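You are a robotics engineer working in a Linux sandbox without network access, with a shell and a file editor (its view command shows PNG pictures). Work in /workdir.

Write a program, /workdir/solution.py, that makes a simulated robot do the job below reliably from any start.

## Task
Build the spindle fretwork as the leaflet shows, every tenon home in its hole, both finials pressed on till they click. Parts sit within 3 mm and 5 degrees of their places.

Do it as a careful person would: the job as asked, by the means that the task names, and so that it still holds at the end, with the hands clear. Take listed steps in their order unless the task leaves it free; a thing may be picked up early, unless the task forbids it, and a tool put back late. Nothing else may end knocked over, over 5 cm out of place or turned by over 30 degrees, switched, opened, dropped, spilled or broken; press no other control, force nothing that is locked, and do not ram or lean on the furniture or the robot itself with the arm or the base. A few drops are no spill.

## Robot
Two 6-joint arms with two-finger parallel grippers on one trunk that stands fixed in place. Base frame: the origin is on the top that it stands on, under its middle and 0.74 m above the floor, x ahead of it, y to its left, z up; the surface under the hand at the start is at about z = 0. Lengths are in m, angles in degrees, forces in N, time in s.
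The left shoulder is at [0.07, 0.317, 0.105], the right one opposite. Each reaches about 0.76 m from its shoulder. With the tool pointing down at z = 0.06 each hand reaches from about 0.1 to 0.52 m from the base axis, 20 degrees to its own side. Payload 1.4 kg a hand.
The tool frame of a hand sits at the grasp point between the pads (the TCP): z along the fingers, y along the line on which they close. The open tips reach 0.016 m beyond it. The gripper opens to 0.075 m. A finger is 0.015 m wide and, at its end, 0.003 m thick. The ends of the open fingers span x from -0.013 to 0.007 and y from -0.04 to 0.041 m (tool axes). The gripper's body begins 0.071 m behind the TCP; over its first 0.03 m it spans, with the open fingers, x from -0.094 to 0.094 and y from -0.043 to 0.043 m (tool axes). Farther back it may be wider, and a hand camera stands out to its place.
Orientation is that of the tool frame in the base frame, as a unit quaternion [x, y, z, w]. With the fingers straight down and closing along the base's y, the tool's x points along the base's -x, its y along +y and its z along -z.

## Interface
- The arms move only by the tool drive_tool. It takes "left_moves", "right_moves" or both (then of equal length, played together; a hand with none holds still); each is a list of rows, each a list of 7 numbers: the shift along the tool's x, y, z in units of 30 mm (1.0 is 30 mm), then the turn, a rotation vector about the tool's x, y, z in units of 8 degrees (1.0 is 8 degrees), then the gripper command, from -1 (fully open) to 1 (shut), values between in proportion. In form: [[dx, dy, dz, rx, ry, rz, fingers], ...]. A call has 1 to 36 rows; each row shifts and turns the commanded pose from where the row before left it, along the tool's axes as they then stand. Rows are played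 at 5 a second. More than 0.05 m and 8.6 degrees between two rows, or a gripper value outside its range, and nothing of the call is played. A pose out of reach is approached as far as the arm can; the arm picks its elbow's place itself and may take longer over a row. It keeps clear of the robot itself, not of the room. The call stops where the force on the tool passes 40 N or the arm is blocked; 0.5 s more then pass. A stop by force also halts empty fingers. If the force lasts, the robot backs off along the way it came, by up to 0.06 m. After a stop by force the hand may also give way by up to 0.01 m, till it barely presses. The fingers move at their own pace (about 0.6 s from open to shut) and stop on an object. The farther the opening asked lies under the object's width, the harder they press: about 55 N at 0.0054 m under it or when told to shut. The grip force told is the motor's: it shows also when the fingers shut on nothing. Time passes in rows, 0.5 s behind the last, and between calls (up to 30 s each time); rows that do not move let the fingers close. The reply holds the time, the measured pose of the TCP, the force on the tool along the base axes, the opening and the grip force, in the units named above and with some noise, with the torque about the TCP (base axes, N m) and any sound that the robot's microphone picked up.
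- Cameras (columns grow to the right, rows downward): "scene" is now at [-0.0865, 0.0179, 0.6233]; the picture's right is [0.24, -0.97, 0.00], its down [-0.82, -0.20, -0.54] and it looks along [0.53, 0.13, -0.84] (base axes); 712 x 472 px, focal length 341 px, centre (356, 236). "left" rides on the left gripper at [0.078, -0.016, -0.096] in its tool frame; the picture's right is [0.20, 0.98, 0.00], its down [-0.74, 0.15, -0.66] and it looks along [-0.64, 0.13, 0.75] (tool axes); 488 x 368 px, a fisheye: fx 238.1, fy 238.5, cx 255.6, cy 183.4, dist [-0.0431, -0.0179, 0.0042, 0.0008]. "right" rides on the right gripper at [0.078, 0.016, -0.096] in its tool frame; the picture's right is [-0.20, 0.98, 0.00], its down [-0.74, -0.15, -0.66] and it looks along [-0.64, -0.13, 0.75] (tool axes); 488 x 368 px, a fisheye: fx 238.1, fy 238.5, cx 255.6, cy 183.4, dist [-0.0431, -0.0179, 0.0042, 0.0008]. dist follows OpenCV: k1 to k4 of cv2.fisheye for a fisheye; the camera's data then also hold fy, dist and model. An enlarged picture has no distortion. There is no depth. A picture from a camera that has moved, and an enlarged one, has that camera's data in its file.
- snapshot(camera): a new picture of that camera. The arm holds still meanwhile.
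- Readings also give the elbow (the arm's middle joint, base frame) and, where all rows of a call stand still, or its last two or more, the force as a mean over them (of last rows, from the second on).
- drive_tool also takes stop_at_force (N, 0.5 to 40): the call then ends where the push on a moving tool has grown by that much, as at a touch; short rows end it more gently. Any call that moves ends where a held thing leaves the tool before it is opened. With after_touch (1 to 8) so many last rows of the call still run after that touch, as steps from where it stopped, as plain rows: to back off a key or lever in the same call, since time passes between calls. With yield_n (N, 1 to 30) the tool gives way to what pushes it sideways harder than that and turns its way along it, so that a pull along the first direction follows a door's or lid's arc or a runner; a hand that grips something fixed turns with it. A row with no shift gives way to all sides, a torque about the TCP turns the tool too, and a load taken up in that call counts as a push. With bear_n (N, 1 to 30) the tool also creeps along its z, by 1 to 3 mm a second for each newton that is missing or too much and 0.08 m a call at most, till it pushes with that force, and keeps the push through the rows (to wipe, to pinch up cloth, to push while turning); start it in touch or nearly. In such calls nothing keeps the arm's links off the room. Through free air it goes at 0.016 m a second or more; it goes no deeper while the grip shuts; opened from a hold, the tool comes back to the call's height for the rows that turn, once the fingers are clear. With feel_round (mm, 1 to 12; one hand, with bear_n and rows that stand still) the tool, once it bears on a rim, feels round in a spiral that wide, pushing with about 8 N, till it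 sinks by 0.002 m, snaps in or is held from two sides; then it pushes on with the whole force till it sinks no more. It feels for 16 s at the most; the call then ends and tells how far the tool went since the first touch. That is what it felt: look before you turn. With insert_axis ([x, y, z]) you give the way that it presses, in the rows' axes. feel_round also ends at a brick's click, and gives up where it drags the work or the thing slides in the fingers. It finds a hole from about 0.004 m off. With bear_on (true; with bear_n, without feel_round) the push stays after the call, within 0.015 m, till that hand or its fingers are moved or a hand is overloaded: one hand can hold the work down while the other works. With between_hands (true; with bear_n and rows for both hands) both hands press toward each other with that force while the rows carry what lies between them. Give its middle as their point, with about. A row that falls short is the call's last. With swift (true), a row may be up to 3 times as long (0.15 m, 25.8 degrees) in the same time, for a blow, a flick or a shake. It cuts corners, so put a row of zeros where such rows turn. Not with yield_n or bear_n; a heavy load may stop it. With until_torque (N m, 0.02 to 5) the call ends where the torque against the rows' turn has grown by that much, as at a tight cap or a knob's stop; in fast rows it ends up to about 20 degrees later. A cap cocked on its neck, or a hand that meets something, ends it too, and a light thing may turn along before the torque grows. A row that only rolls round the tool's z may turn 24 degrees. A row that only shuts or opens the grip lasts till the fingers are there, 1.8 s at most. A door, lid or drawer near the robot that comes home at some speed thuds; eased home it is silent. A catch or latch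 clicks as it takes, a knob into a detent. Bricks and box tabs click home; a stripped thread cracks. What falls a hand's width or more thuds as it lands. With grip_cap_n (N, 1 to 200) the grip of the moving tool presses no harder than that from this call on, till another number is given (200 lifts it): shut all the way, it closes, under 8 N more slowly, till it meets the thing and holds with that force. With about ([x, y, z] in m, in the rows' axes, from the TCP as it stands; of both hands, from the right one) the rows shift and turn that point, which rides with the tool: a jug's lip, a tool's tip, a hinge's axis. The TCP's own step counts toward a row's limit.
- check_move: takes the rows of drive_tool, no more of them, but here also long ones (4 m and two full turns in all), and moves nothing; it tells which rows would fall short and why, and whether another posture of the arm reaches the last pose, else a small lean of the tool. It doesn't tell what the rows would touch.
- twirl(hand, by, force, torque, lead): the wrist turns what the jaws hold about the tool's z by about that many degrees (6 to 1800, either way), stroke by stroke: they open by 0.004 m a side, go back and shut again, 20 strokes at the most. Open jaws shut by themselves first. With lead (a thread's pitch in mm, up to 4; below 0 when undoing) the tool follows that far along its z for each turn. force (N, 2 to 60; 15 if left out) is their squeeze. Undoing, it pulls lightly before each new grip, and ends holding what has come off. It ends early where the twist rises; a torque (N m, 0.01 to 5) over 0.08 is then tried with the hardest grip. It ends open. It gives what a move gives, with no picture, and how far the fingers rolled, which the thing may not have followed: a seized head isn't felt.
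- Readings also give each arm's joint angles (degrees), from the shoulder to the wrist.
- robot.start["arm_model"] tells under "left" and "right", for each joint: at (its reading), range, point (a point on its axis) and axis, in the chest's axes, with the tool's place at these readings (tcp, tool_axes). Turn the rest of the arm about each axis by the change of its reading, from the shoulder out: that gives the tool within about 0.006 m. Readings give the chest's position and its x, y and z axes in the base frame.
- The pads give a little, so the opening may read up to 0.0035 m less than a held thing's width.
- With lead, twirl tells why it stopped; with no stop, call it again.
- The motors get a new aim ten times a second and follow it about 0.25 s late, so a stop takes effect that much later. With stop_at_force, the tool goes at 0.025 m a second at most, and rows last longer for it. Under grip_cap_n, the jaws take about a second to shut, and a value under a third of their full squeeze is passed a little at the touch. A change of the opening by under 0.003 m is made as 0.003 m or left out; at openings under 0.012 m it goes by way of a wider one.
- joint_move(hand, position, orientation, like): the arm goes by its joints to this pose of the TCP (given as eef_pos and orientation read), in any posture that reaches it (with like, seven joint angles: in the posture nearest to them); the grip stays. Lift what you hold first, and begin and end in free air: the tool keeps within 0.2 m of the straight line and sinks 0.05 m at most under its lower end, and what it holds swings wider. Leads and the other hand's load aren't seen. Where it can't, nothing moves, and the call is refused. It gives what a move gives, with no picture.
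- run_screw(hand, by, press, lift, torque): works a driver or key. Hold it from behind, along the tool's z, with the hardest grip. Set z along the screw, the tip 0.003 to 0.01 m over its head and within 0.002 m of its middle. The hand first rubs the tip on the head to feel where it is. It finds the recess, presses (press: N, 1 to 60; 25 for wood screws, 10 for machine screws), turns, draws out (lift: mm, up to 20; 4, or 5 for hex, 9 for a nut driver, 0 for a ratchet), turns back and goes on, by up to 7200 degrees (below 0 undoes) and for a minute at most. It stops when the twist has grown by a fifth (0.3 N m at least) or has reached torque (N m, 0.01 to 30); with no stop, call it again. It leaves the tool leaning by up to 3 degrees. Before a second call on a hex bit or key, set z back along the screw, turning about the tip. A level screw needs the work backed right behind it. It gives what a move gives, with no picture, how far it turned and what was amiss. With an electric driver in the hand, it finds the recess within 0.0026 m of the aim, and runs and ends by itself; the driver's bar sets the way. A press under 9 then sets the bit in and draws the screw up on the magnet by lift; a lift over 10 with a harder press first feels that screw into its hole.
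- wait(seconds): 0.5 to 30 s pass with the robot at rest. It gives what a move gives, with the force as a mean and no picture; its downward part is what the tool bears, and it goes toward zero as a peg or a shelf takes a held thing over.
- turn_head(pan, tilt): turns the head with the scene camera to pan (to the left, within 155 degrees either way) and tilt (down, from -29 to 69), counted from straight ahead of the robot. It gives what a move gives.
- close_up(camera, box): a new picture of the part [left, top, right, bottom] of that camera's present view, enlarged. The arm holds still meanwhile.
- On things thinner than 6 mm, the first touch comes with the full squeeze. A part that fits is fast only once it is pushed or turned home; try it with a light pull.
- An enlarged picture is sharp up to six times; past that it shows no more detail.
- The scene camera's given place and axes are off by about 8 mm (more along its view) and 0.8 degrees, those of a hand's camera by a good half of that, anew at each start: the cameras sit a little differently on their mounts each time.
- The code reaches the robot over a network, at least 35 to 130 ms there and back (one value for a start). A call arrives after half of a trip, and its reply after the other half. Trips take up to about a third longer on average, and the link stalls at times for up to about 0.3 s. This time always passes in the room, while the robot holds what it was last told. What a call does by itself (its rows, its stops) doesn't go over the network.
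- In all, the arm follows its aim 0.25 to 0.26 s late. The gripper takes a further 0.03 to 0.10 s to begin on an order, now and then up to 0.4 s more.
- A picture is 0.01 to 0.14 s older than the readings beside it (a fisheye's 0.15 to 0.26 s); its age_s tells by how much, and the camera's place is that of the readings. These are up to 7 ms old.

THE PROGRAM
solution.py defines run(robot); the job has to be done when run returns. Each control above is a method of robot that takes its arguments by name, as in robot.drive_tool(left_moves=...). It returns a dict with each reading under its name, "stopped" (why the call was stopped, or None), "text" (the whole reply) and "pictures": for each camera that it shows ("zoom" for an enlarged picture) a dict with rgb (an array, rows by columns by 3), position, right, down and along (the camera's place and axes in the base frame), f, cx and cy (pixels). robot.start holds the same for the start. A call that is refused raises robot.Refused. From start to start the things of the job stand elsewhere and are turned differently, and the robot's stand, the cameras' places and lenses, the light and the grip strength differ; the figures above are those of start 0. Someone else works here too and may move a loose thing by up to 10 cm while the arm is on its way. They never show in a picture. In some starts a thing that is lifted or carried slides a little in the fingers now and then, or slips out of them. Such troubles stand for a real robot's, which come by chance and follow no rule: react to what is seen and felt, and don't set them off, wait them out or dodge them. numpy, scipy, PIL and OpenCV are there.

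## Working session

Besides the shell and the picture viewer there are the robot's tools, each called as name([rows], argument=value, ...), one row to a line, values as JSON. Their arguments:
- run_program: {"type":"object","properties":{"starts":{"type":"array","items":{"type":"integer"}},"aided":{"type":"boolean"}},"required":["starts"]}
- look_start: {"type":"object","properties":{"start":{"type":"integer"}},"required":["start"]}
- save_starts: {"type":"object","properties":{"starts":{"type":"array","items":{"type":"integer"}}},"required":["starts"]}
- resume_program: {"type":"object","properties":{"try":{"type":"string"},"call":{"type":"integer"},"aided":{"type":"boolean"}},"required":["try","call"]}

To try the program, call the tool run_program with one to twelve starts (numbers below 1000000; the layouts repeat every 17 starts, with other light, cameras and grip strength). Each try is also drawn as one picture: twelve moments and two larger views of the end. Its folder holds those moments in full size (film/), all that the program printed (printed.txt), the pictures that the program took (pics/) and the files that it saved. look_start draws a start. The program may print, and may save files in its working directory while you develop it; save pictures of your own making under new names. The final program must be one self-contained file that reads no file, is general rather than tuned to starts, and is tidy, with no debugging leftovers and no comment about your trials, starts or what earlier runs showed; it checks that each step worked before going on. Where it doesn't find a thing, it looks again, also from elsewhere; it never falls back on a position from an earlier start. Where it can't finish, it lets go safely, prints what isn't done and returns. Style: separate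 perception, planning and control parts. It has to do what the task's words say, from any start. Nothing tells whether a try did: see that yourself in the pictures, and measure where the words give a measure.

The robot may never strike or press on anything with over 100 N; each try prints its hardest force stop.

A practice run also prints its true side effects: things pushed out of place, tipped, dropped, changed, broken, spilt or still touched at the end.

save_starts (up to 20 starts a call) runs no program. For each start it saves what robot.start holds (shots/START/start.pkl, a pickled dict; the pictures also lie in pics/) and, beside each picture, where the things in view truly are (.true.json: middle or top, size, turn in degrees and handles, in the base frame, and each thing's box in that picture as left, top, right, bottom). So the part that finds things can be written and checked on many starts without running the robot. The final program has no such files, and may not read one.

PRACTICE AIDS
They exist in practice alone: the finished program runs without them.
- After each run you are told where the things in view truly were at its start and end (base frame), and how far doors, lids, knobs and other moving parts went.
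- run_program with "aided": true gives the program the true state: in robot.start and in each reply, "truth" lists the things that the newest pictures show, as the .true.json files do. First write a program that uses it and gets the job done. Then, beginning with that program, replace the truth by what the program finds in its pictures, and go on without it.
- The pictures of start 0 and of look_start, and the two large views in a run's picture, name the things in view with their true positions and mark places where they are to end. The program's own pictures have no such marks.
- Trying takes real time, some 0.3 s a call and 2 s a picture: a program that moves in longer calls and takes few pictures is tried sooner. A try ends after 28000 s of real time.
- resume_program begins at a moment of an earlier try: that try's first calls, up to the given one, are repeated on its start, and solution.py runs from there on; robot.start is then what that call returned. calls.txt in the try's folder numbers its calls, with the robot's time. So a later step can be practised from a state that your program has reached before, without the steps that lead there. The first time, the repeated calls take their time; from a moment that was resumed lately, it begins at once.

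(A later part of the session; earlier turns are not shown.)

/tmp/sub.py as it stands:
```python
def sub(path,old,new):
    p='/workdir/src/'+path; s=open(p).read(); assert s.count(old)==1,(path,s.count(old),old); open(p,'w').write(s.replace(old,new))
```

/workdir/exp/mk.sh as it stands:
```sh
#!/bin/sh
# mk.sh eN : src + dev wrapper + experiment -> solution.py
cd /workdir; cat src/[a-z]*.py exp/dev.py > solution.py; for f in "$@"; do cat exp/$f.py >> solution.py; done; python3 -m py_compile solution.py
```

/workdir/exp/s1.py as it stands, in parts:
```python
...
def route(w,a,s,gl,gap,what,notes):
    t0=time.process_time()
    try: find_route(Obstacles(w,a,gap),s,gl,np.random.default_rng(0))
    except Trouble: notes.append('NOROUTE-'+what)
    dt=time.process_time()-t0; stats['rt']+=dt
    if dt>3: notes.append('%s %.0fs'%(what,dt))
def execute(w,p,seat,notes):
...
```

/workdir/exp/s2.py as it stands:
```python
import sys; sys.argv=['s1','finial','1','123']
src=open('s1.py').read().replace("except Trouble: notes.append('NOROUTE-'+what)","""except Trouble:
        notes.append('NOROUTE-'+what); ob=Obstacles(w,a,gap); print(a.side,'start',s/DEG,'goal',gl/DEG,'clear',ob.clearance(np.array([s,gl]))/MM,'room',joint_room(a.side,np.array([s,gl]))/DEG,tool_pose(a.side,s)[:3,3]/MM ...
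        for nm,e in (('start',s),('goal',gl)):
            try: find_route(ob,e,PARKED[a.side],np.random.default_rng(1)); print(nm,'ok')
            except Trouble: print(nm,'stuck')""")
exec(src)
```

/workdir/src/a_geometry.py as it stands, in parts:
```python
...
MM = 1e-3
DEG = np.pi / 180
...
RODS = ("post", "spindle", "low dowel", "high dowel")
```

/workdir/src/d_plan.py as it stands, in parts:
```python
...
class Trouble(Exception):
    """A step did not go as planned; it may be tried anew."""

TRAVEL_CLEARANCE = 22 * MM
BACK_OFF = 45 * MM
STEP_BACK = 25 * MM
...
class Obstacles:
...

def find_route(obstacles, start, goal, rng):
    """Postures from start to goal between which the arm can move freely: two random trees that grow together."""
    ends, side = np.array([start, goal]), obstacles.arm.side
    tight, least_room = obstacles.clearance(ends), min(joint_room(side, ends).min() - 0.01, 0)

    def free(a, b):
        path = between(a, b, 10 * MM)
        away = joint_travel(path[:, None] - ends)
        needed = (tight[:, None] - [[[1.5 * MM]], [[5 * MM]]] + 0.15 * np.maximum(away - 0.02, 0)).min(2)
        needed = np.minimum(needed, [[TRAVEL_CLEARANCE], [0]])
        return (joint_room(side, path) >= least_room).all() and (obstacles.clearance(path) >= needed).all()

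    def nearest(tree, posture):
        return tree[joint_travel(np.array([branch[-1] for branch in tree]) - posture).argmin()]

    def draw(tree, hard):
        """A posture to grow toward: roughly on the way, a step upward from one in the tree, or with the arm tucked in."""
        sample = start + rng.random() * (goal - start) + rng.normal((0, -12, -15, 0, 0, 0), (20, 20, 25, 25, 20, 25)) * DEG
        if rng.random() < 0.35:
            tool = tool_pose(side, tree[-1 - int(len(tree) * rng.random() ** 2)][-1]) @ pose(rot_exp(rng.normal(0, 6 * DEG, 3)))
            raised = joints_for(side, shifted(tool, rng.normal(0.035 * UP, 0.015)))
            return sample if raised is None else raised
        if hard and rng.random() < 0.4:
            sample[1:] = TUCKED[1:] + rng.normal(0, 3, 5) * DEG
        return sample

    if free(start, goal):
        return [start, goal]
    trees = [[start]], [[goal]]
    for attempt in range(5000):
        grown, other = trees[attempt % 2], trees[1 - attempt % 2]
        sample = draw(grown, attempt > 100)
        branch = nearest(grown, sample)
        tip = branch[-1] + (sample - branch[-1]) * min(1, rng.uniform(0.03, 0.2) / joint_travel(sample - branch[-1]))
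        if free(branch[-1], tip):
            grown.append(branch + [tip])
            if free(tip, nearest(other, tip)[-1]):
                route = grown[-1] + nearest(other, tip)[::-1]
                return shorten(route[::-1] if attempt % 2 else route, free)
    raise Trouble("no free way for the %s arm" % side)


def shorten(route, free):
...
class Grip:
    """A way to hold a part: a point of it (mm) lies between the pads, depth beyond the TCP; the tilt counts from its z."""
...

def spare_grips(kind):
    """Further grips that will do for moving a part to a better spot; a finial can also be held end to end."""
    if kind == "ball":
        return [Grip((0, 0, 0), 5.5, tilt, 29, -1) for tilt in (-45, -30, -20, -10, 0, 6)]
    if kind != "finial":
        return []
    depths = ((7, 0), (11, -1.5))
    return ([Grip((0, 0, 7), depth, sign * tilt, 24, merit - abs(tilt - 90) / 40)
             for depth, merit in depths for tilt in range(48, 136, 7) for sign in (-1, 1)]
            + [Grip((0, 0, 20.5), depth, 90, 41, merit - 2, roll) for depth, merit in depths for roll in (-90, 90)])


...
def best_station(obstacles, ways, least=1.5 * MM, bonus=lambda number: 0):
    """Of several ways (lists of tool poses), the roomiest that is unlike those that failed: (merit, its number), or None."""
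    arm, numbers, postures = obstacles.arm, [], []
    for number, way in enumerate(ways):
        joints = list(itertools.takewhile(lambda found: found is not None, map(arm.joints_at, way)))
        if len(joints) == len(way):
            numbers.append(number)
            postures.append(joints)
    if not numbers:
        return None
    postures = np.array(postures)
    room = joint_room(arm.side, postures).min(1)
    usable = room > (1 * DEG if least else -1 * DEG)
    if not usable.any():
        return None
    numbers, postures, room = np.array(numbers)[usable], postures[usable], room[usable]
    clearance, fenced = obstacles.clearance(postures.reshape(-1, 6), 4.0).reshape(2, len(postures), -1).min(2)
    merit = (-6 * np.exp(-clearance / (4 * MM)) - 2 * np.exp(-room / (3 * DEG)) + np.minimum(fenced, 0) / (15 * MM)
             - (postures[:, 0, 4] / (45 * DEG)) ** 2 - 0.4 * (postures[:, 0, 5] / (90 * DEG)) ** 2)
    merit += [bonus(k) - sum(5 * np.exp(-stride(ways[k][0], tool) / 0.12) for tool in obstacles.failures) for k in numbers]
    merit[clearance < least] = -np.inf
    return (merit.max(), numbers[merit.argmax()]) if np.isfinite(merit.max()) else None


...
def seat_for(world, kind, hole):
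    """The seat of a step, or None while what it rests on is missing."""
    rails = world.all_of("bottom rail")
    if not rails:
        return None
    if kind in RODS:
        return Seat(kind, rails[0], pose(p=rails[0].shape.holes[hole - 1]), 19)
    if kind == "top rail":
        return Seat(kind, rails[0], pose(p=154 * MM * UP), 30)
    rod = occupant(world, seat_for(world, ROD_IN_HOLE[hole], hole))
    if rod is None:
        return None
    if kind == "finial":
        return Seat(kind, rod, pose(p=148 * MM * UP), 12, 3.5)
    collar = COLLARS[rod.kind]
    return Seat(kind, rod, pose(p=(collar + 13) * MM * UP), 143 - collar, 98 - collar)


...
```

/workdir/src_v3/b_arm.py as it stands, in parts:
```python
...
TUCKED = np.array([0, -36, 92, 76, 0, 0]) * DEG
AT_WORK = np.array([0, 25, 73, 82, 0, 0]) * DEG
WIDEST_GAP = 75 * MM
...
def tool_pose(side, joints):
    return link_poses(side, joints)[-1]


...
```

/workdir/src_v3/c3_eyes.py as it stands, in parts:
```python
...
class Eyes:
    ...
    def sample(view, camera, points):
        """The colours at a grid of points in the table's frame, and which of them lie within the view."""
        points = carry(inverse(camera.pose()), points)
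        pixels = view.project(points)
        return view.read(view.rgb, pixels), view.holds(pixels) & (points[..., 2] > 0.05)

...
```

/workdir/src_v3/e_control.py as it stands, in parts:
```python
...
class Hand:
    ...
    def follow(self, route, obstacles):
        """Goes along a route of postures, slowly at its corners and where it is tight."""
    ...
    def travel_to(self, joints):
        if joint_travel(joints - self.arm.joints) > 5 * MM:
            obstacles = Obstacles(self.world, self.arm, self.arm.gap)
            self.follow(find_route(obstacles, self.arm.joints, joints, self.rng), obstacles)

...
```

```bash
cd /workdir; cat > /tmp/e4.py <<'E'
from sub import sub
sub('d_plan.py','''            if free(tip, nearest(other, tip)[-1]):
                route = grown[-1] + nearest(other, tip)[::-1]
                return shorten(route[::-1] if attempt % 2 else route, free)
''','''            for meeting in (nearest(other, tip), other[-1]):
                if free(tip, meeting[-1]):
                    route = grown[-1] + meeting[::-1]
                    return shorten(route[::-1] if attempt % 2 else route, free)
''')
E
cd /tmp; python3 e4.py; cd /workdir/exp; python3 s2.py; (timeout 500 python3 s1.py rod 40 200 > /tmp/a.txt 2>&1 &  timeout 500 python3 s1.py "top rail" 30 300 > /tmp/b.txt 2>&1; wait); cat /tmp/a.txt /tmp/b.txt
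```

```text
left start [ 34. -16. 140.  41.  13.  48.] goal [-10.  24.  94.  58.  19.  83.] clear [[11. 19.]
 [ 1. 52.]] room [35. 30.] [246. 416.  29.] [437. 224.  40.]
start ok
goal ok
123 L4 ('finial', 1) [260. 412.  12.] rail [311. 192.] gap 21 relay ['NOROUTE-carry', 'carry 55s'] 64s
['finial'] {'rt': 59.99659776199999, 'relay': 1, 'noroute': 1}
200 L13 ('low dowel', 6) [ 190. -227.   10.] rail [309. 116.] gap 25 direct ['pick 3s'] 6s
201 L14 ('high dowel', 4) [365. -83.  10.] rail [337. 111.] gap 10 NONE [] 1s
208 L4 ('spindle', 3) [531. 506.  12.] rail [311. 192.] gap 25 NONE [] 0s
210 L6 ('post', 7) [446. 264.  14.] rail [318. 110.] gap 17 direct ['home 3s'] 6s
215 L11 ('spindle', 5) [ 265. -267.   12.] rail [280.  71.] gap 20 relay ['home 5s'] 13s
217 L13 ('spindle', 3) [ 252. -249.   12.] rail [309. 116.] gap 16 NONE [] 1s
222 L1 ('high dowel', 4) [ 420. -233.   10.] rail [282.  98.] gap 15 relay ['home 3s'] 14s
225 L4 ('spindle', 5) [457. 542.  12.] rail [311. 192.] gap 22 NONE [] 0s
226 L5 ('high dowel', 4) [ 351. -153.   10.] rail [320. 190.] gap 13 relay ['home 4s'] 13s
227 L6 ('spindle', 3) [606. 309.  12.] rail [318. 110.] gap 37 relay ['home 3s'] 13s
228 L7 ('spindle', 3) [ 390. -269.   12.] rail [305.  68.] gap 12 relay ['home 4s'] 12s
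230 L9 ('spindle', 3) [294. -33.  12.] rail [334. 309.] gap 19 direct ['home 4s'] 7s
235 L14 ('low dowel', 6) [ 191. -197.   10.] rail [337. 111.] gap 16 direct ['home 3s'] 6s
237 L16 ('low dowel', 6) [264. 517.  10.] rail [270. 187.] gap 11 relay ['home 3s'] 12s
['rod'] {'rt': 236.48305597999996, 'direct': 8, 'noroute': 0, 'NONE': 4, 'relay': 28}
['top rail'] {'rt': 97.37392837199997, 'direct': 30, 'noroute': 0}
```

```bash
cd /workdir; python3 - <<'E'
import sys; sys.path.insert(0,'exp')
from lib import *
for j in ((0,-36,92,76,0,0),(0,5,72,85,0,0),(0,5,55,85,0,0),(0,15,45,85,0,0),(0,-10,65,85,0,0)):
    T=tool_pose('left',np.array(j)*DEG); print(j,T[:3,3]-[.06,.3,0],180-sum(j[1:4]))
E
cat > /tmp/e5.py <<'E'
from sub import sub
sub('d_plan.py','''or with the arm tucked in."""''','''or tucked in or raised high."""''')
sub('d_plan.py','''            sample[1:] = TUCKED[1:] + rng.normal(0, 3, 5) * DEG
''','''            sample[1:] = (TUCKED + rng.random() * (RAISED - TUCKED))[1:] + rng.normal(0, 3, 5) * DEG
''')
sub('b_arm.py','''AT_WORK = ''','''RAISED = np.array([0, 10, 48, 84, 0, 0]) * DEG
AT_WORK = ''')
sub('d_plan.py','''    if kind != "finial":
        return []
    depths''','''    if kind in RODS:
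        return [Grip((0, 0, height), max(16.5 - width / 2, 5), tilt, width, -4 - abs(height - 60) / 40 - abs(abs(tilt) - 90) / 30)
                for height, width in WAISTS[kind] for tilt in (-115, -90, -65, 65, 90, 115)]
    if kind == "top rail":
        return []
    depths''')
sub('d_plan.py','''def spare_grips(kind):''','''# Further places by which a lying rod can be held: height and width (mm).
WAISTS = {"post": ((13, 28), (65, 24.8)), "spindle": ((6, 17.6), (40, 23), (96, 18)),
          "low dowel": ((4, 17.6), (55, 10), (85, 10)), "high dowel": ((4, 17.6), (40, 13), (90, 10))}


def spare_grips(kind):''')
E
cd /tmp; python3 e5.py; cd /workdir/exp;  (timeout 560 python3 s1.py rod 40 200 > /tmp/a.txt 2>&1 &  (python3 s2.py; timeout 450 python3 s1.py ball 60 0) > /tmp/b.txt 2>&1; wait); cat /tmp/a.txt /tmp/b.txt | grep -v "\['home [0-9]s'\]"
```

```text
(0, -36, 92, 76, 0, 0) [0.1835 0.     0.3118] 48
(0, 5, 72, 85, 0, 0) [0.3006 0.     0.2394] 18
(0, 5, 55, 85, 0, 0) [0.327  0.     0.3204] 35
(0, 15, 45, 85, 0, 0) [0.3723 0.     0.3124] 35
(0, -10, 65, 85, 0, 0) [0.2612 0.     0.3423] 40
201 L14 ('high dowel', 4) [365. -83.  10.] rail [337. 111.] gap 10 NONE [] 4s
202 L15 ('low dowel', 2) [199. 212.  10.] rail [281. 192.] gap 19 relay ['pick 3s', 'home 6s'] 20s
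208 L4 ('spindle', 3) [531. 506.  12.] rail [311. 192.] gap 25 relay ['home 3s', 'home 3s'] 16s
217 L13 ('spindle', 3) [ 252. -249.   12.] rail [309. 116.] gap 16 NONE [] 4s
218 L14 ('post', 1) [393. 426.  14.] rail [337. 111.] gap 22 relay ['pick 4s'] 16s
222 L1 ('high dowel', 4) [ 420. -233.   10.] rail [282.  98.] gap 15 relay ['home 4s', 'home 4s'] 19s
223 L2 ('spindle', 5) [ 399. -145.   12.] rail [359. 188.] gap 29 relay ['pick 3s'] 19s
225 L4 ('spindle', 5) [457. 542.  12.] rail [311. 192.] gap 22 NONE [] 4s
234 L13 ('low dowel', 2) [ 162. -215.   10.] rail [309. 116.] gap 22 relay ['home 6s', 'pick 4s'] 18s
235 L14 ('low dowel', 6) [ 191. -197.   10.] rail [337. 111.] gap 16 direct ['pick 3s', 'home 3s'] 7s
['rod'] {'rt': 330.6632691619999, 'direct': 12, 'noroute': 0, 'NONE': 3, 'relay': 25}
left start [ 34. -16. 140.  41.  13.  48.] goal [-10.  24.  94.  58.  19.  83.] clear [[11. 19.]
 [ 1. 52.]] room [35. 30.] [246. 416.  29.] [437. 224.  40.]
start stuck
goal ok
123 L4 ('finial', 1) [260. 412.  12.] rail [311. 192.] gap 21 relay ['NOROUTE-carry', 'carry 62s'] 72s
['finial'] {'rt': 68.49758780399999, 'relay': 1, 'noroute': 1}
0 L0 ('ball', 2) [ 345. -225.   13.] rail [311. 213.] gap 130 direct ['pick 4s'] 5s
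6 L6 ('ball', 2) [179. 241.  13.] rail [318. 110.] gap 87 direct ['pick 4s'] 7s
11 L11 ('ball', 6) [172.  58.  13.] rail [280.  71.] gap 56 direct ['pick 4s'] 7s
14 L14 ('ball', 4) [274.  22.  13.] rail [337. 111.] gap 14 direct ['pick 6s'] 9s
15 L15 ('ball', 6) [173. 116.  13.] rail [281. 192.] gap 57 direct ['pick 4s'] 7s
20 L3 ('ball', 4) [335. 185.  13.] rail [254. 268.] gap 20 direct ['carry 17s'] 21s
21 L4 ('ball', 6) [224.  62.  13.] rail [311. 192.] gap 32 direct ['pick 4s', 'home 4s'] 9s
24 L7 ('ball', 4) [160. -33.  13.] rail [305.  68.] gap 89 direct ['pick 4s'] 7s
28 L11 ('ball', 4) [204. 107.  13.] rail [280.  71.] gap 28 direct ['pick 3s'] 7s
35 L1 ('ball', 6) [221. 103.  13.] rail [282.  98.] gap 11 direct ['pick 4s'] 7s
37 L3 ('ball', 4) [340. 223.  13.] rail [254. 268.] gap 15 direct ['pick 4s', 'carry 9s'] 14s
39 L5 ('ball', 6) [161. 229.  13.] rail [320. 190.] gap 83 direct ['pick 4s'] 7s
40 L6 ('ball', 6) [167.  70.  13.] rail [318. 110.] gap 101 direct ['pick 5s'] 8s
41 L7 ('ball', 2) [163. -33.  13.] rail [305.  68.] gap 89 direct ['pick 3s'] 6s
44 L10 ('ball', 6) [93. 53. 13.] rail [346.  67.] gap 84 direct ['pick 4s', 'home 3s'] 8s
45 L11 ('ball', 6) [201. -52.  13.] rail [280.  71.] gap 18 direct ['pick 4s'] 8s
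46 L12 ('ball', 2) [101. 200.  13.] rail [349.  72.] gap 167 direct ['pick 5s', 'home 5s'] 10s
52 L1 ('ball', 2) [ 261. -266.   13.] rail [282.  98.] gap 77 direct ['pick 4s'] 6s
57 L6 ('ball', 6) [258.  92.  13.] rail [318. 110.] gap 11 direct ['pick 3s'] 6s
58 L7 ('ball', 6) [137. 139.  13.] rail [305.  68.] gap 52 direct ['pick 4s'] 7s
59 L8 ('ball', 4) [116.  66.  13.] rail [309.  97.] gap 98 direct ['pick 3s'] 7s
['ball'] {'rt': 313.27971172500014, 'direct': 60, 'noroute': 0}
```

```bash
cd /workdir; cat > /tmp/e6.py <<'E'
from sub import sub
sub('d_plan.py','''        if hard and rng.random() < 0.4:
            sample[1:] = (TUCKED + rng.random() * (RAISED - TUCKED))[1:] + rng.normal(0, 3, 5) * DEG
''','''        if hard and rng.random() < 0.5:
            sample[1:] = (TUCKED if rng.random() < 0.75 else RAISED)[1:] + rng.normal(0, 3, 5) * DEG
''')
sub('d_plan.py','''def find_route(obstacles, start, goal, rng):
    """Postures from start to goal between which the arm can move freely: two random trees that grow together."""
''','''def plan_route(obstacles, start, goal, rng):
    """Postures from start to goal between which the arm can move freely, with a wide berth if there is room for it."""
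    route = find_route(obstacles, start, goal, rng, 22 * MM, 1200) or find_route(obstacles, start, goal, rng, 10 * MM, 4000)
    if route is None:
        raise Trouble("no free way for the %s arm" % obstacles.arm.side)
    return route


def find_route(obstacles, start, goal, rng, berth, attempts):
    """Grows two random trees together; the clearance asked for rises from what the ends have to the berth."""
''')
sub('d_plan.py','''+ 0.15 * np.maximum(away - 0.02, 0)).min(2)
        needed = np.minimum(needed, [[TRAVEL_CLEARANCE], [0]])''','''+ berth * np.maximum(away - 0.02, 0) / 0.15).min(2)
        needed = np.minimum(needed, [[berth], [0]])''')
sub('d_plan.py','for attempt in range(5000):','for attempt in range(attempts):')
sub('d_plan.py','''    raise Trouble("no free way for the %s arm" % side)
''','''    return None
''')
sub('d_plan.py','TRAVEL_CLEARANCE = 22 * MM\n','')
sub('d_plan.py','sample = draw(grown, attempt > 100)','sample = draw(grown, attempt > 40)')
sub('e_control.py','self.follow(find_route(','self.follow(plan_route(')
E
cd /tmp; python3 e6.py; cd /workdir/exp; sed -i 's/find_route/plan_route/' s1.py s2.py; sed -i 's/if dt>3:/if dt>8:/' s1.py; (timeout 560 python3 s1.py finial 70 400 > /tmp/a.txt 2>&1 &  (python3 s2.py; timeout 450 python3 s1.py ball 60 0) > /tmp/b.txt 2>&1; wait); cat /tmp/a.txt /tmp/b.txt | grep -v "\['home [0-9]s'\]"
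```

```text
123 L4 ('finial', 1) [260. 412.  12.] rail [311. 192.] gap 21 relay ['carry 10s'] 18s
['finial'] {'rt': 13.603842934000005, 'relay': 1, 'noroute': 0}
37 L3 ('ball', 4) [340. 223.  13.] rail [254. 268.] gap 15 direct ['carry 8s'] 10s
['ball'] {'rt': 166.88637094600006, 'direct': 60, 'noroute': 0}
```

```bash
cd /workdir; sh exp/mk.sh watch full
```

```text
(no output)
```

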